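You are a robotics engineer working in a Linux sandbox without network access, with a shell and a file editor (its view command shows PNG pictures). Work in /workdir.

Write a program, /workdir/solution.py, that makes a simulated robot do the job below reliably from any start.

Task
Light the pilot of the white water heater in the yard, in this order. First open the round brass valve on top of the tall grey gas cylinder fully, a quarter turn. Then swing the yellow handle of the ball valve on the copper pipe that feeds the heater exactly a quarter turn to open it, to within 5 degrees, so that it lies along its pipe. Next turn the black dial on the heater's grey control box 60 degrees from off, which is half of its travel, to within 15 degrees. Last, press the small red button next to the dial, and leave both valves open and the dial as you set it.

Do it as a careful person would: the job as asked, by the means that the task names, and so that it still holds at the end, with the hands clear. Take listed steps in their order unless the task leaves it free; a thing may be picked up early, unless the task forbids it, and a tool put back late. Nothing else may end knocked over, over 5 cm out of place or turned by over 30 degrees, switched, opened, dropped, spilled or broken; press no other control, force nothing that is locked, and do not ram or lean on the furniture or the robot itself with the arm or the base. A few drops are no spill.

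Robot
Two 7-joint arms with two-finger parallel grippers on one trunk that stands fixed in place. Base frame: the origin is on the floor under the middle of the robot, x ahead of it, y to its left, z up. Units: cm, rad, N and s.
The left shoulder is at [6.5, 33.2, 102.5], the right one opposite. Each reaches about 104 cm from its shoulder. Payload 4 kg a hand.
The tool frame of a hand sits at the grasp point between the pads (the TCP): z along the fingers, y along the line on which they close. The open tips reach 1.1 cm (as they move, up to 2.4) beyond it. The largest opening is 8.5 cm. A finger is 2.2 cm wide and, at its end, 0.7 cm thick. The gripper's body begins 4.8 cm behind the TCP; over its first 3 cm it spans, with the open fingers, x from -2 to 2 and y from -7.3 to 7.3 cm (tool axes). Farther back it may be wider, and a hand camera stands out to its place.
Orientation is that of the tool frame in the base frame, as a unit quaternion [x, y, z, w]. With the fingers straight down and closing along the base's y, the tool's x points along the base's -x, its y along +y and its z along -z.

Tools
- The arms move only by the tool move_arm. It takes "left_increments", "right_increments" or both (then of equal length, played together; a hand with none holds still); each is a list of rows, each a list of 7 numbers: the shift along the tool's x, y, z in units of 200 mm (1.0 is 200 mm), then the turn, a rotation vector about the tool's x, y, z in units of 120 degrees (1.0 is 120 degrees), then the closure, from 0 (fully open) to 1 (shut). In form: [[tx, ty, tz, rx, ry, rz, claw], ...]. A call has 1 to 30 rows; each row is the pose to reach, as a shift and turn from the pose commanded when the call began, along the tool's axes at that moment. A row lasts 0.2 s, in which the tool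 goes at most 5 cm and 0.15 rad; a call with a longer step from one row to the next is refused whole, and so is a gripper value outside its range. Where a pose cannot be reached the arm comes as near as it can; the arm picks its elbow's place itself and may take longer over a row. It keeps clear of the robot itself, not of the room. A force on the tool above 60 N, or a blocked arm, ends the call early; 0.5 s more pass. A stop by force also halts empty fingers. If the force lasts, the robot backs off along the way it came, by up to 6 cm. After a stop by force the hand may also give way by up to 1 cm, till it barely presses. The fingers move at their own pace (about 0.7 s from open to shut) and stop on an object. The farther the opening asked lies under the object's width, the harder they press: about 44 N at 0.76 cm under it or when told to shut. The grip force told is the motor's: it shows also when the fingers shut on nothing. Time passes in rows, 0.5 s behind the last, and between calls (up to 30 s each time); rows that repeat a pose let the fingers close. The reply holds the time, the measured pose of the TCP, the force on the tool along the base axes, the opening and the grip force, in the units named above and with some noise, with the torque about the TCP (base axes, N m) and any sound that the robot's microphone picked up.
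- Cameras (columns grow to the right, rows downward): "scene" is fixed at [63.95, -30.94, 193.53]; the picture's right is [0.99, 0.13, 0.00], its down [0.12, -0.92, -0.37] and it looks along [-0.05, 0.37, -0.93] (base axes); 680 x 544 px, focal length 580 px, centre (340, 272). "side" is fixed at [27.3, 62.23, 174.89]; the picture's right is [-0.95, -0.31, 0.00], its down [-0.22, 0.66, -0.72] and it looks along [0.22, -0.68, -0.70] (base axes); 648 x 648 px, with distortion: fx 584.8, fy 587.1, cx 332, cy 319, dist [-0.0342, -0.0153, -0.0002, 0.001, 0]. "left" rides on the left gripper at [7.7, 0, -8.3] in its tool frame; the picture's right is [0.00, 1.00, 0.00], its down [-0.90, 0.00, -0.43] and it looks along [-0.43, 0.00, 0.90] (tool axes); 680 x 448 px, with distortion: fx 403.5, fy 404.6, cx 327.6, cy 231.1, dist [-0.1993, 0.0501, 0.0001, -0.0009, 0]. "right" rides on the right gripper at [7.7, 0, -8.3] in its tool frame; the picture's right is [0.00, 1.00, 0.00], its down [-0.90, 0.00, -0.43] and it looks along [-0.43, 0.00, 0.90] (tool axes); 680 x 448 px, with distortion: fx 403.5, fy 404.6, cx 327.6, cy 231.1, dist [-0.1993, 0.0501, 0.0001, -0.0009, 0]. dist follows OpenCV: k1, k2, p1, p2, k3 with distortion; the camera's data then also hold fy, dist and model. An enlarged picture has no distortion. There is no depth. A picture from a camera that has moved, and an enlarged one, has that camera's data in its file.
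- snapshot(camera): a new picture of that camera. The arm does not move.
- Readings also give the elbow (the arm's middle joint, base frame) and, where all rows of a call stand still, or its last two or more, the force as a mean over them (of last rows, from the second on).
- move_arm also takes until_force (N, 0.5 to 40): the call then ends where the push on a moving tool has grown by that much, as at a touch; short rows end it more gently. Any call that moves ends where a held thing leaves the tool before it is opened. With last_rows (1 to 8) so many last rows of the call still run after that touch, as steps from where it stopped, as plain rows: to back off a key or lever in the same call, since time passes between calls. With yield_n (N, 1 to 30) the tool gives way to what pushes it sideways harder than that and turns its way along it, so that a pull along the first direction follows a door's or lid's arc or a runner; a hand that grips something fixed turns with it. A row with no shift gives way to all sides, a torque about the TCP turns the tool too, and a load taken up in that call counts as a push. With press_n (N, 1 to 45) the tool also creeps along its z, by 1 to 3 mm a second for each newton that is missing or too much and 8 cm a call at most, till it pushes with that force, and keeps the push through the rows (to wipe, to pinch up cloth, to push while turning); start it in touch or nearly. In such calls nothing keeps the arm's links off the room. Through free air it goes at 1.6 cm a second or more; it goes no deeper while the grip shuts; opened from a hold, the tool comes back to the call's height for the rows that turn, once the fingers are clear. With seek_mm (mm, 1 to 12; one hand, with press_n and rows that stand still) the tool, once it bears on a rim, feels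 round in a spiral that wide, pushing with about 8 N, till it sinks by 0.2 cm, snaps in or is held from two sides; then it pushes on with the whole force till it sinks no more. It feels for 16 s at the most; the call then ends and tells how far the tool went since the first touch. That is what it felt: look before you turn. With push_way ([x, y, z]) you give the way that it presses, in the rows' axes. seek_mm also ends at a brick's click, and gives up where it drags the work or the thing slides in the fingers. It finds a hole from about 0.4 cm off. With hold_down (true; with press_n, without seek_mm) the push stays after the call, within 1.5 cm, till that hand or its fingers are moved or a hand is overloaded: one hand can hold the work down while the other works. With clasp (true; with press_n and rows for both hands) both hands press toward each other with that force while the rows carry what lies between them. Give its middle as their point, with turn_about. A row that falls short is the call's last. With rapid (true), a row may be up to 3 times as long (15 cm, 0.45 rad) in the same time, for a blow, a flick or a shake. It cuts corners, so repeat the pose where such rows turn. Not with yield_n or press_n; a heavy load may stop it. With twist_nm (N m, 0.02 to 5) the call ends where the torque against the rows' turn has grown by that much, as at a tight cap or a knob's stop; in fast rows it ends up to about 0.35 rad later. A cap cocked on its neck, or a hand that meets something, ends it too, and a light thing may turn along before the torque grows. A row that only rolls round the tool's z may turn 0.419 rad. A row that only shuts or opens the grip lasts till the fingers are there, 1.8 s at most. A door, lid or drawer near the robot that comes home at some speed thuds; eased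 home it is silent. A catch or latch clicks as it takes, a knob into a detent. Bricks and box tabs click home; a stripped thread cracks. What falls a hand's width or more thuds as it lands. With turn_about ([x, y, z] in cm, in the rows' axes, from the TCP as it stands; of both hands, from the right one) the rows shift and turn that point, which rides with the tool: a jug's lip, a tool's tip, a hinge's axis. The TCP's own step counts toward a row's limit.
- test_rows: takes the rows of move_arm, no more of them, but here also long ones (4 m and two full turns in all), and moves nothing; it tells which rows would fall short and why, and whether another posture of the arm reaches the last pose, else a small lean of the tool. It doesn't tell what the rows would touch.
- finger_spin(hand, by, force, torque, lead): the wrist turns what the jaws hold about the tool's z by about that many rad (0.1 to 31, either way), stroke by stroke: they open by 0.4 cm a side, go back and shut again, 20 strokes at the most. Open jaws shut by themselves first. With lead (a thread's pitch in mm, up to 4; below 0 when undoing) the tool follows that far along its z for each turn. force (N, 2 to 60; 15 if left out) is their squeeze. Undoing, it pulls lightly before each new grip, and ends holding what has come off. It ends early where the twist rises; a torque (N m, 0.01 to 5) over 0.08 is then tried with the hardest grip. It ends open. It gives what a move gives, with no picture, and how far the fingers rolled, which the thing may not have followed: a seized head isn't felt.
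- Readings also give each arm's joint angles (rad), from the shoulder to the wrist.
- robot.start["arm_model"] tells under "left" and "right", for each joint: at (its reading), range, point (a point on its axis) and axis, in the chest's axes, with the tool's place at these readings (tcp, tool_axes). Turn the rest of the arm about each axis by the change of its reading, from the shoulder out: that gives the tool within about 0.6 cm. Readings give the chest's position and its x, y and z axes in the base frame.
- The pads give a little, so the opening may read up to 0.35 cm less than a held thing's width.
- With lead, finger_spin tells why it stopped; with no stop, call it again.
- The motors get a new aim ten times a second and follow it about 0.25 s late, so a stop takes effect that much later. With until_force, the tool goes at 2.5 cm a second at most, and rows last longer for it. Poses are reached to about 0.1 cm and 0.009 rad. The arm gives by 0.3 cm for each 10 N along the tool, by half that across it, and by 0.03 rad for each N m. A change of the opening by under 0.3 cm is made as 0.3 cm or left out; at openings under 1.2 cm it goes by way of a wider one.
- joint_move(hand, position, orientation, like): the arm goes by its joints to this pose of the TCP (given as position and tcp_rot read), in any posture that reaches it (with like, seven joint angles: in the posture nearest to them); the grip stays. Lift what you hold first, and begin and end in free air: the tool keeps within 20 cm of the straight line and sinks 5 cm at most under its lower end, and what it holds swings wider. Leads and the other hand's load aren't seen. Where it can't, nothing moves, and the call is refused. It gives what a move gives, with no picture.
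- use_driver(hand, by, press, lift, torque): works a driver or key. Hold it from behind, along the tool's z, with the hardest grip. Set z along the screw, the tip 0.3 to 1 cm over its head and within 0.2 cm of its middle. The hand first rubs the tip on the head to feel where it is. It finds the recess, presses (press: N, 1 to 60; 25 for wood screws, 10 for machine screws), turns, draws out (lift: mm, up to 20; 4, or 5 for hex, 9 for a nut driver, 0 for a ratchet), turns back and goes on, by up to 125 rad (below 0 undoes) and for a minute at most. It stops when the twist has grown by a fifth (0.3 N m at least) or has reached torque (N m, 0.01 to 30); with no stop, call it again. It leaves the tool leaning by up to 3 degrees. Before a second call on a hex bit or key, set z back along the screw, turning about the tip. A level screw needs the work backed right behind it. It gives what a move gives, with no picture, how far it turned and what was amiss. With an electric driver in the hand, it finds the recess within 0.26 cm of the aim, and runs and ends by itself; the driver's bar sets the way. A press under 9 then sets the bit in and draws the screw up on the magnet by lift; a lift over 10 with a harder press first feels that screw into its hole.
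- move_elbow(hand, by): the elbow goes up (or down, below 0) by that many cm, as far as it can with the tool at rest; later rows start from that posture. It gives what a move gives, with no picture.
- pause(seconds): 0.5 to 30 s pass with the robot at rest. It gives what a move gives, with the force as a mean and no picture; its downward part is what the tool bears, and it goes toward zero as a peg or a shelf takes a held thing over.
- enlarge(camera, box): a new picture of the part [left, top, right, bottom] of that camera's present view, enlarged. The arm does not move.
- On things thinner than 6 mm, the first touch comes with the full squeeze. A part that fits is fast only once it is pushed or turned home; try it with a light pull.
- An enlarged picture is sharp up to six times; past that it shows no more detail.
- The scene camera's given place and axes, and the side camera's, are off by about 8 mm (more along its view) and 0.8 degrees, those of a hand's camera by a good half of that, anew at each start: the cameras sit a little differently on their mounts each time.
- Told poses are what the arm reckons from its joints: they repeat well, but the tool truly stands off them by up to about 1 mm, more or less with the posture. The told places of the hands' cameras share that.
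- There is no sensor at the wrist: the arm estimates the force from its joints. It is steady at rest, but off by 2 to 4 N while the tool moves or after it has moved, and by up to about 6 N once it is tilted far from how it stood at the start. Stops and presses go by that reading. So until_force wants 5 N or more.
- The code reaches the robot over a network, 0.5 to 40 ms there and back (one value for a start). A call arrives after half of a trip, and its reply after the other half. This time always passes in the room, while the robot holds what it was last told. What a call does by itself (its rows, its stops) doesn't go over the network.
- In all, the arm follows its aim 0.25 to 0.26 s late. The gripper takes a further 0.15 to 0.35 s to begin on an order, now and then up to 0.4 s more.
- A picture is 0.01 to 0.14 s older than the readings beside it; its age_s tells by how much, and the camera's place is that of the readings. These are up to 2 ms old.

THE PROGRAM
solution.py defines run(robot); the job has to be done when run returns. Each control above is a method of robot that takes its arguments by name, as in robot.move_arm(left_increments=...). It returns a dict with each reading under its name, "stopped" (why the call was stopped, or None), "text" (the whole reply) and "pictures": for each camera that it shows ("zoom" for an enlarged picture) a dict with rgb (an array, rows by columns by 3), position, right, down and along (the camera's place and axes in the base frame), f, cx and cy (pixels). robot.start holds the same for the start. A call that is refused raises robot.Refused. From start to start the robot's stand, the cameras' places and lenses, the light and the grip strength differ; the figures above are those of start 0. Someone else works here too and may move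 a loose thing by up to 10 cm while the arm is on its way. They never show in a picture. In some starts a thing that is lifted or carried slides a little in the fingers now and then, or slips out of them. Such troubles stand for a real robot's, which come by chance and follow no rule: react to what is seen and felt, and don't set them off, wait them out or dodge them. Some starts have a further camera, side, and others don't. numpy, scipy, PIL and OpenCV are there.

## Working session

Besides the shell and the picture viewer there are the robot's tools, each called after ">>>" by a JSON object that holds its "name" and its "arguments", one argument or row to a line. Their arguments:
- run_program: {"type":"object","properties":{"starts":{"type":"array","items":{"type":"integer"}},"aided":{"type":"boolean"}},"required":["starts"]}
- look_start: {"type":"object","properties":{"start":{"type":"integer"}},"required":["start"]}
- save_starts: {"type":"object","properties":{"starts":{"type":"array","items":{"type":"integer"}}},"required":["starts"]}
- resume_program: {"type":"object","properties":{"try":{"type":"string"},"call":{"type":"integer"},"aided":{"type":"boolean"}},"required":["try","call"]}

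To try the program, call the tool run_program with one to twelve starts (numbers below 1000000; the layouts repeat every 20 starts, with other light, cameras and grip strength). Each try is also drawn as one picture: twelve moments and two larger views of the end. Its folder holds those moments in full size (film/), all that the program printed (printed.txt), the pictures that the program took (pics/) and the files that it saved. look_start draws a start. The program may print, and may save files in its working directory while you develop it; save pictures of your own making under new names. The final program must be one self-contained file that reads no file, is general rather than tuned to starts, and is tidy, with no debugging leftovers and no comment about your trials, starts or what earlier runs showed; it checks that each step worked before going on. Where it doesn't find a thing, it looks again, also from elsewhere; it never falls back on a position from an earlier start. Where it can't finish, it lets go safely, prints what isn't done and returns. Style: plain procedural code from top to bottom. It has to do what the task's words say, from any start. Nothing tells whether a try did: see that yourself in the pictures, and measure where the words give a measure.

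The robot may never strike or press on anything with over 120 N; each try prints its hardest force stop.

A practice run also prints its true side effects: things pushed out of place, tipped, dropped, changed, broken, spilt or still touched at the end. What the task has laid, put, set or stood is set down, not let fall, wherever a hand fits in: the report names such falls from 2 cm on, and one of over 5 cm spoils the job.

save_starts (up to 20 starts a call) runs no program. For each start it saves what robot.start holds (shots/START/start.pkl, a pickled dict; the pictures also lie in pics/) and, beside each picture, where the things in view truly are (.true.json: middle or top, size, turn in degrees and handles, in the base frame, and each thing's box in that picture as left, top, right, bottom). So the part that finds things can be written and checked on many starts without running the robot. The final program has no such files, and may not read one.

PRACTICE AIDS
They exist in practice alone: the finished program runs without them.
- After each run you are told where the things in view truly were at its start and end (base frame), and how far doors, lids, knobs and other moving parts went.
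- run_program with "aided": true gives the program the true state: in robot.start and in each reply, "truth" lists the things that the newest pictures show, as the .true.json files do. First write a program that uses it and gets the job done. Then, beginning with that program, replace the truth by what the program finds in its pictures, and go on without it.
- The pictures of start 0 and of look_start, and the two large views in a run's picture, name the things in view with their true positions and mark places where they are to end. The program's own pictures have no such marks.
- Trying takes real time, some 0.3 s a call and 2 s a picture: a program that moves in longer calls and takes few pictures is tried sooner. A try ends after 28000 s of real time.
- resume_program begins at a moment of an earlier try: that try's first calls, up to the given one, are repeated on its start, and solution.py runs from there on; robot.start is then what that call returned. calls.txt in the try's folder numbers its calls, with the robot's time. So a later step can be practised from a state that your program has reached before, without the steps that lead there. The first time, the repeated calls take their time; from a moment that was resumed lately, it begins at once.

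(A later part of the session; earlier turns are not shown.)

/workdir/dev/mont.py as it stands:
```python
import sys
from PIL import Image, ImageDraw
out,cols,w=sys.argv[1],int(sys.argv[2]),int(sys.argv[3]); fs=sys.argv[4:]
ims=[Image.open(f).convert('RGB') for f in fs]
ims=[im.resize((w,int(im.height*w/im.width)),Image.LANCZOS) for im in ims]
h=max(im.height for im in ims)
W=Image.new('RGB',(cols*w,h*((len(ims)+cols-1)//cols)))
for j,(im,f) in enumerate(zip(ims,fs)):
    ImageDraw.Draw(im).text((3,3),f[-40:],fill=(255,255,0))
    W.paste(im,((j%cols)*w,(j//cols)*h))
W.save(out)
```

```bash
cd /workdir; f=""; for d in runs/014_*/; do f="$f $(ls $d/pics/*_left.png | tail -1)"; done; python3 dev/mont.py /tmp/m.png 4 360 $f; echo $f; cat solution.py
```

```text
runs/014_start27182//pics/149_left.png runs/014_start33305//pics/151_left.png runs/014_start3610//pics/149_left.png runs/014_start412347//pics/150_left.png runs/014_start500000//pics/152_left.png runs/014_start654321//pics/152_left.png runs/014_start72231//pics/148_left.png runs/014_start7703//pics/177_left.png runs/014_start8086//pics/147_left.png runs/014_start88888//pics/149_left.png runs/014_start91844//pics/149_left.png runs/014_start999989//pics/151_left.png
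"""Light the water heater's pilot: cylinder valve, ball valve, dial, button.

Lengths are in cm and angles in degrees. A pose is (position, 3x3 axes) of a TCP
in the base frame.
"""
import itertools

import cv2
import numpy as np
from scipy.optimize import least_squares
from scipy.spatial.transform import Rotation

AHEAD = np.array([1.0, 0.0, 0.0])
UP = np.array([0.0, 0.0, 1.0])
FULL_OPENING = 8.5
TIP_REACH = 2.35        # nearly shut fingertips, beyond the TCP
FINGER_HALF_WIDTH = 1.1
APPROACH = 6.0          # length of the straight way into and out of a grip
CREEP = 1.5             # step in which the wheel's stop is felt for
FIRM = 0.35             # rise of the mean torque, N m, that shows that stop
ATTEMPTS = 3

# The hand that works each thing, and its arm's posture: the joint angles (rad) from which
# the inverse kinematics starts, and how far to the left the elbow is drawn.
HANDS = {"wheel": "right", "handle": "right", "button": "left"}
POSTURES = {"wheel": ([0.0, 0.5, -0.3, 1.2, 0.3, 0.7, -0.2], 0.0),
            "handle": ([0.7, 1.1, -0.5, 1.9, -1.0, -1.3, 0.0], -12.0),
            "button": ([-0.8, 0.5, -1.3, 2.2, 1.6, 0.9, 1.3], 25.0)}
# Where that hand searches from: x, y, z, pitch, yaw, roll.
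LOOKOUTS = {"wheel": [(56, -12, 126, 35, -10, 180), (56, -40, 126, 35, 15, 180),
                      (60, -20, 130, 42, 10, 180)],
            "handle": [(48, -10, 116, 50, 10, 180), (44, -12, 100, 50, 20, 180),
                       (42, -2, 104, 50, 0, 180)],
            "button": [(44, 18, 110, 62, 20, 0), (44, 32, 110, 65, -5, 0),
                       (42, 26, 106, 68, 5, 0)]}
# How it looks at the thing once found: height of the aim over it, distance, pitch, yaw, roll.
LOOKS = {"wheel": [(0, 22, 40, 0, 180), (0, 11, 42, 30, 180), (0, 11, 50, 0, 255),
                   (0, 11, 50, 0, 105), (0, 11, 42, -30, 180)],
         "handle": [(0, 24, 50, 0, 180), (0, 12, 30, -20, 160), (0, 12, 28, 0, 200),
                    (0, 12, 38, 10, 270)],
         "button": [(0, 18, 55, 15, 0), (3, 12, 42, 35, 45), (3, 12, 68, 10, 0),
                    (3, 12, 54, 5, -50), (3, 12, 50, 10, 0)]}

# Hue from, hue to, least saturation and least value.
COLOURS = {"wheel": (34, 56, 0.33, 0.10), "handle": (42, 64, 0.42, 0.15),
           "button": (-18, 11, 0.42, 0.15), "copper": (8, 33, 0.45, 0.08)}
# Least and greatest (width, length) that each thing shows from any side.
SIZES = {"wheel": ((3.0, 5.0), (7.8, 8.5)), "handle": ((0.9, 4.0), (2.6, 12.0)),
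         "button": ((0.6, 1.2), (2.8, 3.0)), "pointer": ((0.08, 0.7), (0.7, 2.2))}
POINTER_RADIUS = 1.3    # from the dial's axis to the middle of its white mark

COMPASS = np.array([f(np.arange(48) * np.pi / 24) for f in (np.cos, np.sin)])
MOUNT_SPREAD = [0.3, 0.3, 0.5, 0.006, 0.006, 0.006]

READINGS = {}           # the robot's latest reply


class Unfinished(Exception):
    """A step could not be done or could not be confirmed."""


# ---------------------------------------------------------------- geometry

def unit(v):
    return v / np.linalg.norm(v)


def turn(axis, degrees):
    return Rotation.from_rotvec(unit(axis) * np.radians(degrees)).as_matrix()


def angle_about(axis, start, end):
    """Signed angle from one direction to another, seen along an axis."""
    start, end = np.cross(axis, start), np.cross(axis, end)
    return np.degrees(np.arctan2(np.cross(start, end) @ axis, start @ end))


def tool_axes(heading, pitch, yaw=0.0, roll=0.0):
    """Fingers along a level heading, pitched down; roll 0 has the camera underneath."""
    left = np.cross(UP, heading)
    level = np.column_stack([-UP, left, heading])
    return turn(UP, yaw) @ turn(left, pitch) @ level @ turn(UP, roll)


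def backed(pose, distance):
    return pose[0] - distance * pose[1][:, 2], pose[1]


def edge_pose(point, axes):
    """The pose that has the fingertips' edge, on the side away from the camera, at a point."""
    return point + axes @ [FINGER_HALF_WIDTH, 0.0, -TIP_REACH], axes


# ------------------------------------------------------------------ motion

def keep(reply):
    READINGS.update(reply)
    return reply


def pose_of(hand):
    return (np.array(READINGS[hand + "_position"], float),
            Rotation.from_quat(READINGS[hand + "_tcp_rot"]).as_matrix())


def is_at(hand, pose, within=0.6):
    position, axes = pose_of(hand)
    twist = Rotation.from_matrix(axes.T @ pose[1]).magnitude()
    return np.linalg.norm(position - pose[0]) < within and twist < 0.06


def arm_points(model, joints):
    """TCP, tool axes and the point of each joint, relative to the chest."""
    axes, shift, points = np.eye(3), np.zeros(3), []
    for axis, point, at, angle in zip(model["axis"], model["point"], model["at"], joints):
        points.append(axes @ point + shift)
        step = turn(np.array(axis), np.degrees(angle - at))
        shift = shift + axes @ (point - step @ point)
        axes = axes @ step
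    return axes @ model["tcp"] + shift, axes @ np.transpose(model["tool_axes"]), points


def joints_for(robot, hand, pose, posture):
    """Joint angles for a pose, with the elbow high, clear of the trunk and the heater."""
    model = robot.start["arm_model"][hand]
    chest = np.array(robot.start["chest position"])
    chest_axes = np.array(robot.start["chest axes"])
    seed, leftward = posture
    elbow = [25.0, leftward, 45.0]

    def misfit(joints):
        tcp, axes, points = arm_points(model, joints)
        twist = Rotation.from_matrix(axes.T @ chest_axes @ pose[1]).as_rotvec()
        return np.r_[tcp - chest_axes @ (pose[0] - chest), 30 * twist,
                     0.01 * (points[3] - points[1] - elbow), 0.03 * (joints - seed)]

    low, high = np.transpose(model["range"])
    low[1] = 0.1    # the shoulder does not flip over
    fit = least_squares(misfit, seed, bounds=(low + 0.03, high - 0.03), xtol=1e-4, ftol=1e-5)
    return fit.x if np.linalg.norm(fit.fun[:6]) < 0.3 else None


def travel(robot, thing, pose):
    """Take the thing's hand to a pose through free air. Tells whether it got there."""
    hand = HANDS[thing]
    joints = joints_for(robot, hand, pose, POSTURES[thing])
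    if joints is None:
        return False
    try:
        keep(robot.joint_move(hand=hand, position=pose[0].tolist(), like=joints.tolist(),
                              orientation=Rotation.from_matrix(pose[1]).as_quat().tolist()))
    except robot.Refused:
        return False
    return is_at(hand, pose)


def go_to_lookout(robot, thing, lookout):
    return travel(robot, thing, (np.array(lookout[:3], float), tool_axes(AHEAD, *lookout[3:])))


def play(robot, hand, poses, opening, origin=None, **guards):
    """Run through poses, one a row. origin is the pose commanded now, if not the one read."""
    position, axes = origin or pose_of(hand)
    closure = float(np.clip(1 - opening / FULL_OPENING, 0, 1))
    rows = [(axes.T @ (p - position) / 20).tolist()
            + (Rotation.from_matrix(axes.T @ a).as_rotvec(degrees=True) / 120).tolist()
            + [closure] for p, a in poses]
    return keep(robot.move_arm(**{hand + "_increments": rows}, **guards))


def move(robot, hand, pose, opening, step=2.0, **guards):
    """Go straight to a nearby pose, by so many cm a row."""
    position, axes = pose_of(hand)
    twist = Rotation.from_matrix(axes.T @ pose[1]).as_rotvec()
    count = max(np.linalg.norm(pose[0] - position) / step, np.linalg.norm(twist) / 0.1)
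    count = int(min(count + 1, 30))
    poses = [(position + share * (pose[0] - position),
              axes @ Rotation.from_rotvec(share * twist).as_matrix())
             for share in np.arange(1, count + 1) / count]
    return play(robot, hand, poses, opening, **guards)


def set_opening(robot, hand, opening):
    """Open or shut the fingers where they are; gives the opening that they reach."""
    return play(robot, hand, [pose_of(hand)] * 4, opening)[hand + "_opening"]


def withdraw(robot, hand, opening, distance=APPROACH):
    """Let go, then draw the hand back along its fingers."""
    set_opening(robot, hand, opening)
    move(robot, hand, backed(pose_of(hand), distance), opening)


def grasp(robot, thing, pose, opening, least, most):
    """Take hold of a fixed thing of such a width, with the hand centred on it.

    Draws back and gives False if the fingers meet it on their way in, or miss it.
    """
    hand = HANDS[thing]
    if not travel(robot, thing, backed(pose, APPROACH)):
        return False
    set_opening(robot, hand, opening)
    reply = move(robot, hand, pose, opening, step=0.5, until_force=10)
    if not reply["stopped"] and not is_at(hand, pose, 0.12):
        reply = move(robot, hand, pose, opening, until_force=10)
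    before, axes = pose_of(hand)
    if reply["stopped"] or not is_at(hand, pose) or not least < set_opening(robot, hand, 0) < most:
        withdraw(robot, hand, opening)
        return False
    shift = axes[:, 1] * ((pose_of(hand)[0] - before) @ axes[:, 1])
    play(robot, hand, [(before + shift, axes)] * 2, 0, origin=(before, axes))
    return True


def swing(robot, hand, path, start, end, opening, **guards):
    """Follow the poses path(angle) from one angle to another. Tells whether nothing stopped it."""
    count = int(min(abs(end - start) / 2 + 1, 28))
    poses = [path(angle) for angle in np.linspace(start, end, count + 1)[1:]]
    reply = play(robot, hand, poses + poses[-1:] * 2, opening, origin=path(start), **guards)
    return not reply["stopped"]


def feel_for_stop(robot, hand, path, start, end):
    """Turn on about the vertical in small steps, of which the first six must run free.

    Tells whether the load rose as at a stop. Single torque readings are too rough for that.
    """
    loads = []
    for angle in np.arange(start, end, CREEP):
        if not swing(robot, hand, path, angle, angle + CREEP, 0):
            return False
        loads.append(-UP @ READINGS[hand + "_ft_torque"])
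        if len(loads) > 10 and np.mean(loads[-4:]) - np.mean(loads[:6]) > FIRM:
            return True
    return False


# ---------------------------------------------------------------- pictures

def colour_gains(rgb):
    """Channel gains that make the picture's greys grey."""
    pixels = rgb[::4, ::4].reshape(-1, 3) + 1.0
    pixels = pixels[(pixels.max(1) > 50) & (pixels.max(1) < 245)]
    gains = np.ones(3)
    for limit in (0.35, 0.25, 0.15, 0.12):
        tinted = pixels * gains
        grey = pixels[np.ptp(tinted, axis=1) < limit * tinted.max(1)]
        if len(grey) > 100:
            gains = 1 / np.median(grey / grey.mean(1, keepdims=True), axis=0)
    return gains


def develop(robot, camera, picture):
    """A view: the picture's camera data with its balanced hue, saturation and value."""
    gains = colour_gains(robot.start["pictures"][camera]["rgb"])
    rgb = cv2.GaussianBlur((picture["rgb"] * gains / 255).astype(np.float32), (0, 0), 0.7)
    hue, saturation, value = cv2.split(cv2.cvtColor(rgb, cv2.COLOR_RGB2HSV))
    lens = [[picture["f"], 0, picture["cx"]],
            [0, picture.get("fy", picture["f"]), picture["cy"]], [0, 0, 1]]
    return {"hue": (hue + 60) % 360 - 60, "saturation": saturation, "value": value,
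            "position": np.array(picture["position"], float),
            "axes": np.column_stack([picture["right"], picture["down"], picture["along"]]),
            "f": picture["f"], "lens": np.array(lens, float),
            "dist": np.array(picture.get("dist", np.zeros(5)), float), "blobs": {}}


def take_view(robot, camera):
    return develop(robot, camera, robot.snapshot(camera=camera)["pictures"][camera])


def project(view, points, mount):
    """Undistorted picture coordinates, at unit focal length.

    mount is the camera's error on its mount: a shift and a rotation vector.
    """
    local = (np.atleast_2d(points) - view["position"]) @ view["axes"] - mount[:3]
    local = local - np.cross(mount[3:], local)
    return local[:, :2] / np.maximum(local[:, 2:], 1.0)


def sample(view, image, points, mount):
    """An image's values where points of the room appear in it; NaN outside it."""
    flat = project(view, points, mount)
    pixels = cv2.projectPoints(np.c_[flat, np.ones(len(flat))], np.zeros(3), np.zeros(3),
                               view["lens"], view["dist"])[0][:, 0]
    inside = np.all((pixels >= 0) & (pixels < image.shape[::-1]) & (np.abs(flat) < 1.2), axis=1)
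    values = np.full(len(flat), np.nan)
    values[inside] = image[pixels[inside, 1].astype(int), pixels[inside, 0].astype(int)]
    return values


def disc(radius):
    return cv2.getStructuringElement(cv2.MORPH_ELLIPSE, (2 * int(radius) + 1,) * 2)


def regions(mask, least=6):
    """Each connected part of a mask that the picture's edge does not cut, with its window."""
    count, labels, boxes, _ = cv2.connectedComponentsWithStats(mask.astype(np.uint8))
    for k in range(1, count):
        x, y, w, h, area = boxes[k]
        if area >= least and x > 0 and y > 0 and x + w < mask.shape[1] and y + h < mask.shape[0]:
            window = np.s_[max(y - 8, 0):y + h + 8, max(x - 8, 0):x + w + 8]
            yield labels[window] == k, window


def colour_mask(view, colour):
    low, high, saturation, value = COLOURS[colour]
    return ((view["hue"] > low) & (view["hue"] < high)
            & (view["saturation"] > saturation) & (view["value"] > value))


def thing_masks(view, thing):
    """The patches of a view that have the thing's look, whatever their size."""
    value = view["value"]
    if thing == "pointer":
        ridge = cv2.morphologyEx(value, cv2.MORPH_TOPHAT, disc(7))
        for part, window in regions((ridge > 0.4 * value) & (ridge > 0.12)
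                                    & (view["saturation"] < 0.25)):
            grown = part.astype(np.uint8)
            rim = cv2.dilate(grown, disc(5)) > cv2.dilate(grown, disc(2))
            peak = np.percentile(value[window][part], 90)
            if rim.any() and np.percentile(value[window][rim], 70) < 0.45 * peak:
                yield part & (value[window] > 0.68 * peak), window
        return
    chroma = view["saturation"] * value
    for part, window in regions(colour_mask(view, thing)):
        if thing == "wheel":    # without the thin brass pipe beside it
            part = cv2.morphologyEx(part.astype(np.uint8), cv2.MORPH_CLOSE, disc(2))
            radius = cv2.distanceTransform(part, cv2.DIST_L2, 5).max()
            core = cv2.morphologyEx(part, cv2.MORPH_OPEN, disc(0.6 * radius))
            if core.sum() < 9 * radius ** 2:    # plump, unlike a rod
                yield (part & cv2.dilate(core, disc(0.1 * radius))) > 0, window
< truncated lines 334-380 >
...+ far) ** 2
            total, pull = total + across, pull + across @ view["position"]
        point = np.linalg.lstsq(total, pull, rcond=None)[0]
    return point


def sightings_of(views, thing, point):
    pairs = [(view, blob_at(view, thing, point)) for view in views]
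    return [(view, blob) for view, blob in pairs if blob]


def spot(views, thing, near, within):
    """The place, within a distance of a point, where most views agree on the thing."""
    best, score = None, 0.0
    for one, other in itertools.combinations(views, 2):
        for a, b in itertools.product(blobs(one, thing), blobs(other, thing)):
            if a["ray"] @ b["ray"] > np.cos(np.radians(12)):
                continue
            point = triangulate([(one, a), (other, b)])
            if (np.linalg.norm(point - near) > within or blob_at(one, thing, point) is not a
                    or blob_at(other, thing, point) is not b):
                continue
            seen = sightings_of(views, thing, point)
            point = triangulate(seen)
            miss = np.mean([np.linalg.norm(np.cross(point - view["position"], blob["ray"]))
                            for view, blob in seen])
            if len(seen) - 0.3 * miss > score:
                best, score = point, len(seen) - 0.3 * miss
    return best


# --------------------------------------------------------------- measuring

def cylinder(centre, axis, radius, length):
    """Points on the two rims of a cylinder."""
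    u = unit(np.cross(axis, [0.36, 0.48, 0.8] if abs(axis[2]) < 0.5 else [1.0, 0.0, 0.0]))
    rim = radius * COMPASS.T @ np.array([u, np.cross(axis, u)])
    return np.r_[rim - axis * length / 2, rim + axis * length / 2] + centre


def fit_shapes(shapes, guess, spread, sightings, mount):
    """Fit shapes to their outlines in a hand camera's views, and that camera's mount with them.

    shapes(parameters) gives the corner points of each part; sightings lists the (view, blob)
    pairs of each part. Gives the parameters, the mount and the worst part's misfit in pixels.
    """
    guess, spread = np.r_[guess, mount], np.r_[spread, MOUNT_SPREAD]

    def gaps(x):
        return [np.concatenate([((project(view, points, x[-6:]) @ COMPASS).max(0)
                                 - blob["outline"]) * view["f"] for view, blob in seen])
                for points, seen in zip(shapes(x[:-6]), sightings)]

    def misfit(x, scale):
        gap = np.concatenate(gaps(x))
        return np.r_[0.3 * gap / (1 + (gap / scale) ** 2) ** 0.25, (x - guess) / spread]

    x = guess
    for scale in (10.0, 2.0):
        x = least_squares(misfit, x, x_scale=spread, args=(scale,), max_nfev=40).x
    return x[:-6], x[-6:], max(np.median(np.abs(gap)) for gap in gaps(x))


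def measure_wheel(views, rough, mount):
    seen = sightings_of(views, "wheel", rough)
    if len(seen) < 3:
        return None
    x, mount, misfit = fit_shapes(lambda x: [cylinder(x[:3], UP, x[3], x[4])],
                                  np.r_[rough, 3.0, 1.5], [3, 3, 3, 0.5, 0.5], [seen], mount)
    if misfit > 3.0:
        return None
    return {"centre": x[:3], "width": 2 * x[3], "mount": mount}


def measure_rod(views, rough, mount):
    """The yellow handle as a rod: middle, direction and length."""
    seen = sightings_of(views, "handle", rough)
    if len(seen) < 3:
        return None
    planes = []     # each view holds the rod in a plane through the camera
    for view, blob in seen:
        widths = blob["outline"] + np.roll(blob["outline"], len(COMPASS.T) // 2)
        along = view["axes"] @ np.r_[COMPASS[:, widths.argmax()], 0.0]
        planes.append(unit(np.cross(blob["ray"], along)))
    way = np.linalg.svd(planes)[2][2]
    x, mount, misfit = fit_shapes(lambda x: [cylinder(x[:3], unit(x[3:6]), x[6], x[7])],
                                  np.r_[rough, way, 0.7, 9.0], [3, 3, 3, 1, 1, 1, 0.3, 2],
                                  [seen], mount)
    if misfit > 2.5:
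        return None
    return {"middle": x[:3], "way": unit(x[3:6]), "length": x[7], "mount": mount}


def measure_handle(views, rough, mount):
    """The shut handle, with the offset of its middle from its pivot on the upright pipe."""
    rod = measure_rod(views, rough, mount)
    if rod is None or abs(rod["way"][2]) > 0.9:
        return None
    inward = unit(np.cross(rod["way"], UP))
    inward *= np.sign(inward @ rod["middle"])
    heights = np.r_[-12:-4, 5:13][:, None] * UP
    coppers = [colour_mask(view, "copper") for view in views]
    places, cover = [], []
    for along, behind in itertools.product(np.arange(-0.6, 0.61, 0.03) * rod["length"],
                                           np.arange(1.5, 6.0, 0.3)):
        pipe = rod["middle"] + along * rod["way"] + behind * inward + heights
        hits = [sample(view, copper, pipe, rod["mount"]) for view, copper in zip(views, coppers)]
        places.append((along, behind))
        cover.append(np.nansum(hits) / np.size(hits))
    cover = np.array(cover)
    along, behind = np.mean(np.array(places)[cover >= 0.95 * cover.max()], axis=0)
    if cover.max() < 0.4 or abs(along) < 0.2 * rod["length"]:
        return None
    return {**rod, "inward": inward, "way": -np.sign(along) * rod["way"], "offset": abs(along)}


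def measure_panel(views, rough, mount, inward):
    """The red button's face and the dial's face and setting, from the button and the pointer."""
    mark = spot(views, "pointer", rough, 12.0)
    if mark is None:
        return None
    seen = [sightings_of(views, "button", rough), sightings_of(views, "pointer", mark)]
    if min(map(len, seen)) < 3:
        return None

    def shapes(x):
        way = turn(inward, x[8]) @ UP
        sides = np.array([way * x[9], np.cross(inward, way) * x[10]]) / 2
        return [cylinder(x[:3] + inward * x[4] / 2, inward, x[3], x[4]),
                x[5:8] + np.array([[1, 1], [1, -1], [-1, 1], [-1, -1]]) @ sides]

    fits = [fit_shapes(shapes, np.r_[rough, 0.9, 0.8, mark, angle, 1.5, 0.25],
                       [3, 3, 3, 0.3, 0.3, 3, 3, 3, 90, 0.4, 0.1], seen, mount)
            for angle in (0.0, 60.0, 120.0)]
    x, mount, misfit = min(fits, key=lambda fit: fit[2])
    if misfit > 2.0:
        return None
    way = turn(inward, x[8]) @ UP
    beyond = np.linspace(1.2, 2.6, 8)[:, None] * way
    ahead, behind = (np.nanmean([sample(view, view["value"], x[5:8] + side * beyond, mount)
                                 for view, _ in seen[1]]) for side in (1, -1))
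    way *= np.sign(ahead - behind)     # the black ridge goes on behind the pointer
    return {"button": x[:3], "dial": x[5:8] - POINTER_RADIUS * way, "pointer": way,
            "mount": mount}


# ----------------------------------------------------------------- looking

def find(robot, views, thing):
    """Roughly where a thing is. Adds views from the lookouts until enough agree on it."""
    lookouts = list(LOOKOUTS[thing])
    while True:
        place = spot(views, thing, np.array(robot.start["chest position"]), 130.0)
        if place is not None and len(sightings_of(views, thing, place)) >= (4 if lookouts else 3):
            return place
        if not lookouts:
            raise Unfinished(f"the {thing} was not found")
        if go_to_lookout(robot, thing, lookouts.pop(0)):
            views.append(take_view(robot, HANDS[thing]))


def go_to_look(robot, thing, place, look):
    above, distance, *angles = look
    return travel(robot, thing, backed((place + above * UP, tool_axes(AHEAD, *angles)), distance))


def examine(robot, thing, place, measure, *known):
    """Look closely at a thing from several sides and measure it; if that fails, from others."""
    set_opening(robot, HANDS[thing], FULL_OPENING)
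    for attempt in range(ATTEMPTS):
        views = []
        for look in np.array(LOOKS[thing]) + attempt * np.array([0, 2, 4, 5, -10]):
            if go_to_look(robot, thing, place, look):
                views.append(take_view(robot, HANDS[thing]))
        seen_at = spot(views, thing, place, 8.0)
        measured = None if seen_at is None else measure(views, seen_at, *known)
        if measured:
            return measured
    raise Unfinished(f"the {thing} could not be seen well enough")


def shows_new_flame(before, after):
    """Whether a bright, bluish patch has come up between two views from one pose."""
    brighter = after["value"] > cv2.dilate(before["value"], disc(4)) + 0.25
    bluish = (after["hue"] > 150) & (after["hue"] < 260)
    return np.count_nonzero(brighter & bluish) >= 10


# ------------------------------------------------------------------- steps

def open_cylinder(robot, place):
    """Turn the cylinder's wheel anticlockwise to its stop, in two strokes. Gives the wheel."""
    hand, axes = HANDS["wheel"], tool_axes(AHEAD, 45, -25, 180)

    def path(angle):
        return wheel["centre"] + 0.3 * UP, turn(UP, angle) @ axes

    wheel = examine(robot, "wheel", place, measure_wheel, np.zeros(6))
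    turned = 0.0
    for _ in range(2 * ATTEMPTS):
        lead = 0 if turned < 45 else 50     # of the wheel over the hand, in this stroke
        start, width = turned - lead, wheel["width"]
        if not grasp(robot, "wheel", path(start), FULL_OPENING, width - 1, width + 1):
            wheel = examine(robot, "wheel", wheel["centre"], measure_wheel, np.zeros(6))
            continue
        ran_free = swing(robot, hand, path, start, min(78 - lead, 50), 0, twist_nm=1.5)
        at_stop = ran_free and lead > 0 and feel_for_stop(robot, hand, path, 78 - lead, 105 - lead)
        turned = min(lead + angle_about(UP, axes[:, 1], pose_of(hand)[1][:, 1]), 90)
        withdraw(robot, hand, FULL_OPENING, 3 * APPROACH if at_stop else APPROACH)
        if at_stop:
            return wheel
    raise Unfinished("the wheel was not felt to reach its stop")


def open_ball_valve(robot, place, mount):
    """Swing the handle anticlockwise until it lies along its pipe. Gives the way it faces."""
    hand = HANDS["handle"]
    go_to_lookout(robot, "handle", LOOKOUTS["handle"][0])
    handle = examine(robot, "handle", place, measure_handle, mount)
    inward, offset = handle["inward"], handle["offset"]
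    pivot = handle["middle"] - offset * handle["way"]
    shut = unit(handle["way"] * [1, 1, 0])
    fingers = tool_axes(inward, 25)[:, 2]

    def path(angle):    # the fingers keep their slope and push the rod round like a fork
        way = turn(-inward, angle) @ shut
        across = unit(np.cross(fingers, way))
        return (pivot + (offset + handle["length"] / 4) * way - fingers,
                np.column_stack([np.cross(across, fingers), across, fingers]))

    angle = angle_about(-inward, shut, handle["way"])
    for _ in range(ATTEMPTS):
        if grasp(robot, "handle", path(angle), 4.5, 0.9, 2.2):
            loose = READINGS[hand + "_opening"] + 0.35
            set_opening(robot, hand, loose)
            free = max(angle, 82)
            if swing(robot, hand, path, angle, free, loose, until_force=20):
                swing(robot, hand, path, free, 100, loose, until_force=10)    # on to its stop
            withdraw(robot, hand, 4.5)
        middle = pivot + offset * turn(-inward, 90) @ shut
        rod = examine(robot, "handle", middle, measure_rod, handle["mount"])
        way = rod["way"] * np.sign(rod["way"] @ (rod["middle"] - pivot))
        angle, pivot = angle_about(-inward, shut, way), rod["middle"] - offset * way
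        if abs(angle - 90) < 3:
            go_to_look(robot, "handle", middle, LOOKS["handle"][0])
            go_to_lookout(robot, "handle", LOOKOUTS["handle"][0])
            return inward
    raise Unfinished(f"the handle stands at {angle:.0f} degrees")


def set_dial(robot, place, inward):
    """Turn the dial 60 degrees clockwise by its ridge. Gives the panel as it is then."""
    hand = HANDS["button"]

    def path(angle):
        return edge_pose(panel["dial"] + 1.3 * inward, turn(inward, angle) @ tool_axes(inward, 45))

    panel = examine(robot, "button", place, measure_panel, np.zeros(6), inward)
    off = angle = angle_about(inward, UP, panel["pointer"])
    for _ in range(ATTEMPTS):
        if grasp(robot, "button", path(angle), 3.4, 0.5, 1.6):
            swing(robot, hand, path, angle, off + 60, 0, twist_nm=1.5)
            withdraw(robot, hand, 3.4)
        panel = examine(robot, "button", panel["button"], measure_panel, panel["mount"], inward)
        angle = angle_about(inward, UP, panel["pointer"])
        if abs(angle - off - 60) < 7:
            return panel
    raise Unfinished(f"the dial stands {angle - off:.0f} degrees from off")


def press_button(robot, panel, inward):
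    """Press the button with the shut fingertips, leaning away from the dial, and see it light."""
    hand, axes = HANDS["button"], turn(inward, 60) @ tool_axes(inward, 45)
    watched = panel["button"]
    go_to_look(robot, "button", watched, LOOKS["button"][0])
    unlit = take_view(robot, hand)
    for attempt in range(ATTEMPTS):
        if attempt:
            panel = examine(robot, "button", panel["button"], measure_panel, panel["mount"], inward)
        ready = edge_pose(panel["button"] - inward, axes)
        set_opening(robot, hand, 0)
        if not travel(robot, "button", backed(ready, 4.0)):
            continue
        if not move(robot, hand, ready, 0, step=0.5, until_force=10)["stopped"]:
            move(robot, hand, (ready[0] + 2.2 * inward, axes), 0, step=0.08, until_force=10)
            move(robot, hand, (pose_of(hand)[0] + 0.12 * inward, axes), 0)
            keep(robot.pause(seconds=3))
            move(robot, hand, ready, 0)
        withdraw(robot, hand, 0)
        set_opening(robot, hand, FULL_OPENING)
        if (go_to_look(robot, "button", watched, LOOKS["button"][0])
                and shows_new_flame(unlit, take_view(robot, hand))):
            return
    raise Unfinished("no pilot flame was seen")


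def run(robot):
    keep(robot.start)
    to_do = ["open the cylinder valve", "open the ball valve", "set the dial", "light the pilot"]
    try:
        views = [develop(robot, camera, picture)
                 for camera, picture in robot.start["pictures"].items()]
        places = {thing: find(robot, views, thing) for thing in ("button", "wheel", "handle")}
        go_to_look(robot, "button", places["button"], LOOKS["button"][0])    # out of the way

        wheel = open_cylinder(robot, places["wheel"])
        to_do.pop(0)
        inward = open_ball_valve(robot, places["handle"], wheel["mount"])
        to_do.pop(0)
        panel = set_dial(robot, places["button"], inward)
        to_do.pop(0)
        press_button(robot, panel, inward)
        print("Done: both valves are open, the dial is set and the pilot burns.")
    except (Unfinished, robot.Refused) as why:
        for hand in ("left", "right"):
            withdraw(robot, hand, min(READINGS[hand + "_opening"] + 2.5, FULL_OPENING))
        print(f"Stopped: {why}. Not done: {', '.join(to_do)}.")
```

View /tmp/m.png

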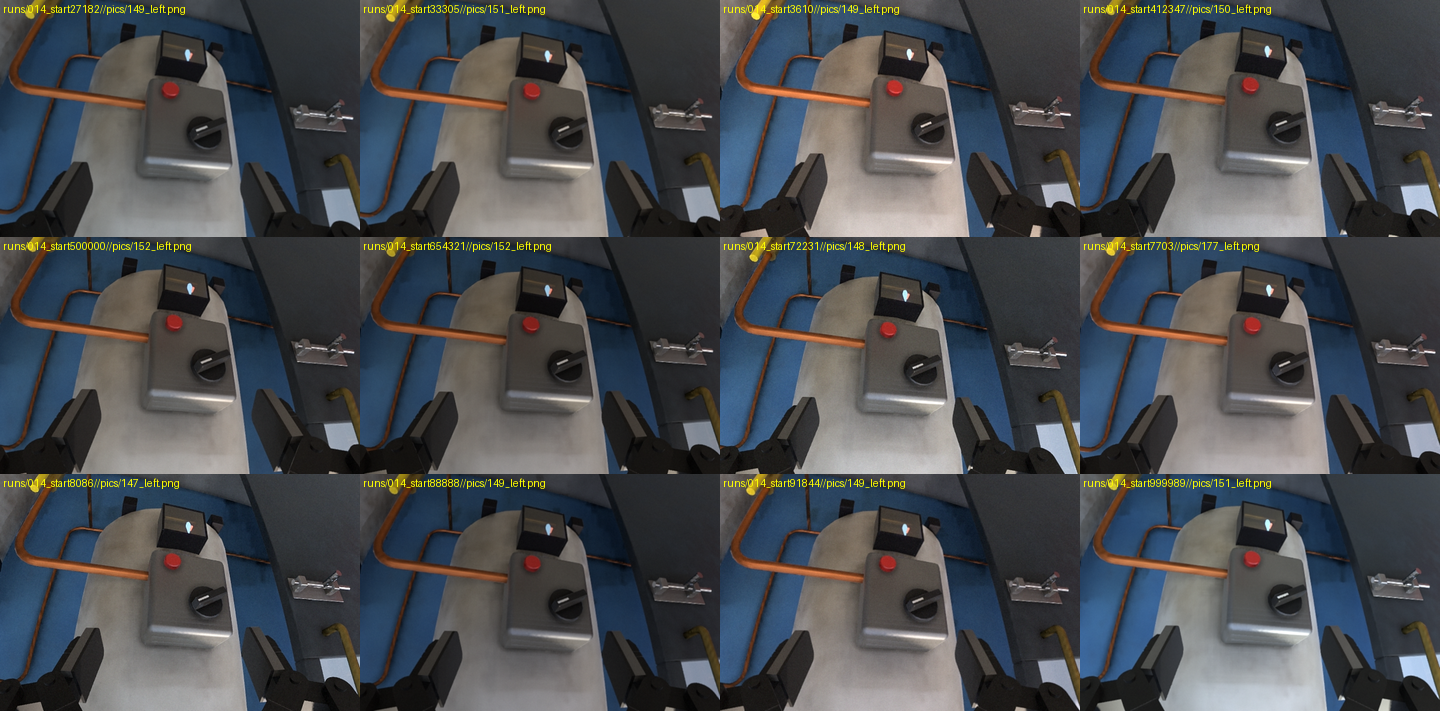

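```bash
cd /workdir; ls runs/014_start7703 runs/014_start7703/film; ls runs/014_start7703/pics | tr '\n' ' '; echo; for d in runs/014_*/; do echo "$d $(wc -l < $d/calls.txt) $(cat $d/printed.txt)"; done; cat runs/014_start7703/pics/$(ls runs/014_start7703/pics | grep json | sed -n 30p)
```

```text
runs/014_start7703:
calls.txt
film
film.png
pics
printed.txt
solution.py

runs/014_start7703/film:
00_0s.png
01_21s.png
02_45s.png
03_67s.png
04_89s.png
05_106s.png
06_121s.png
07_142s.png
08_173s.png
09_208s.png
10_246s.png
11_294s.png
000_left.json 000_left.png 000_right.json 000_right.png 000_scene.json 000_scene.png 000_side.json 000_side.png 003_left.json 003_left.png 006_right.json 006_right.png 009_right.json 009_right.png 014_right.json 014_right.png 017_right.json 017_right.png 020_right.json 020_right.png 023_right.json 023_right.png 026_right.json 026_right.png 096_right.json 096_right.png 098_right.json 098_right.png 100_right.json 100_right.png 103_right.json 103_right.png 118_right.json 118_right.png 120_right.json 120_right.png 123_right.json 123_right.png 125_right.json 125_right.png 131_left.json 131_left.png 133_left.json 133_left.png 136_left.json 136_left.png 138_left.json 138_left.png 140_left.json 140_left.png 153_left.json 153_left.png 155_left.json 155_left.png 157_left.json 157_left.png 160_left.json 160_left.png 162_left.json 162_left.png 164_left.json 164_left.png 177_left.json 177_left.png 
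runs/014_start27182/ 120 Done: both valves are open, the dial is set and the pilot burns.
runs/014_start33305/ 122 Done: both valves are open, the dial is set and the pilot burns.
runs/014_start3610/ 120 Done: both valves are open, the dial is set and the pilot burns.
runs/014_start412347/ 121 Done: both valves are open, the dial is set and the pilot burns.
runs/014_start500000/ 122 Done: both valves are open, the dial is set and the pilot burns.
runs/014_start654321/ 123 Done: both valves are open, the dial is set and the pilot burns.
runs/014_start72231/ 119 Done: both valves are open, the dial is set and the pilot burns.
runs/014_start7703/ 145 Done: both valves are open, the dial is set and the pilot burns.
runs/014_start8086/ 119 Done: both valves are open, the dial is set and the pilot burns.
runs/014_start88888/ 120 Done: both valves are open, the dial is set and the pilot burns.
runs/014_start91844/ 120 Done: both valves are open, the dial is set and the pilot burns.
runs/014_start999989/ 122 Done: both valves are open, the dial is set and the pilot burns.
{"position": [34.32, 26.86, 102.92], "right": [-0.1721, 0.9851, 0.0004], "down": [0.4068, 0.0707, 0.9108], "along": [0.8972, 0.157, -0.4128], "f": 403.5, "cx": 327.6, "cy": 231.1, "fy": 404.6, "dist": [-0.1993, 0.0501, 0.0001, -0.0009, 0], "model": "radial", "age_s": 0.052}
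```

```bash
cd /workdir; for d in runs/014_*/; do cmp solution.py $d/solution.py && echo same; done | sort | uniq -c; grep -n "open(\|truth\|pickle\|imwrite\|print(" solution.py; for d in runs/014_*/; do echo "$d joint_moves: $(grep -c joint_move $d/calls.txt) snapshots: $(grep -c snapshot $d/calls.txt)"; done
```

```text
     12 same
691:        print("Done: both valves are open, the dial is set and the pilot burns.")
695:        print(f"Stopped: {why}. Not done: {', '.join(to_do)}.")
runs/014_start27182/ joint_moves: 37 snapshots: 28
runs/014_start33305/ joint_moves: 37 snapshots: 28
runs/014_start3610/ joint_moves: 36 snapshots: 27
runs/014_start412347/ joint_moves: 37 snapshots: 28
runs/014_start500000/ joint_moves: 38 snapshots: 29
runs/014_start654321/ joint_moves: 38 snapshots: 29
runs/014_start72231/ joint_moves: 36 snapshots: 27
runs/014_start7703/ joint_moves: 37 snapshots: 28
runs/014_start8086/ joint_moves: 36 snapshots: 27
runs/014_start88888/ joint_moves: 37 snapshots: 28
runs/014_start91844/ joint_moves: 37 snapshots: 28
runs/014_start999989/ joint_moves: 37 snapshots: 28
```

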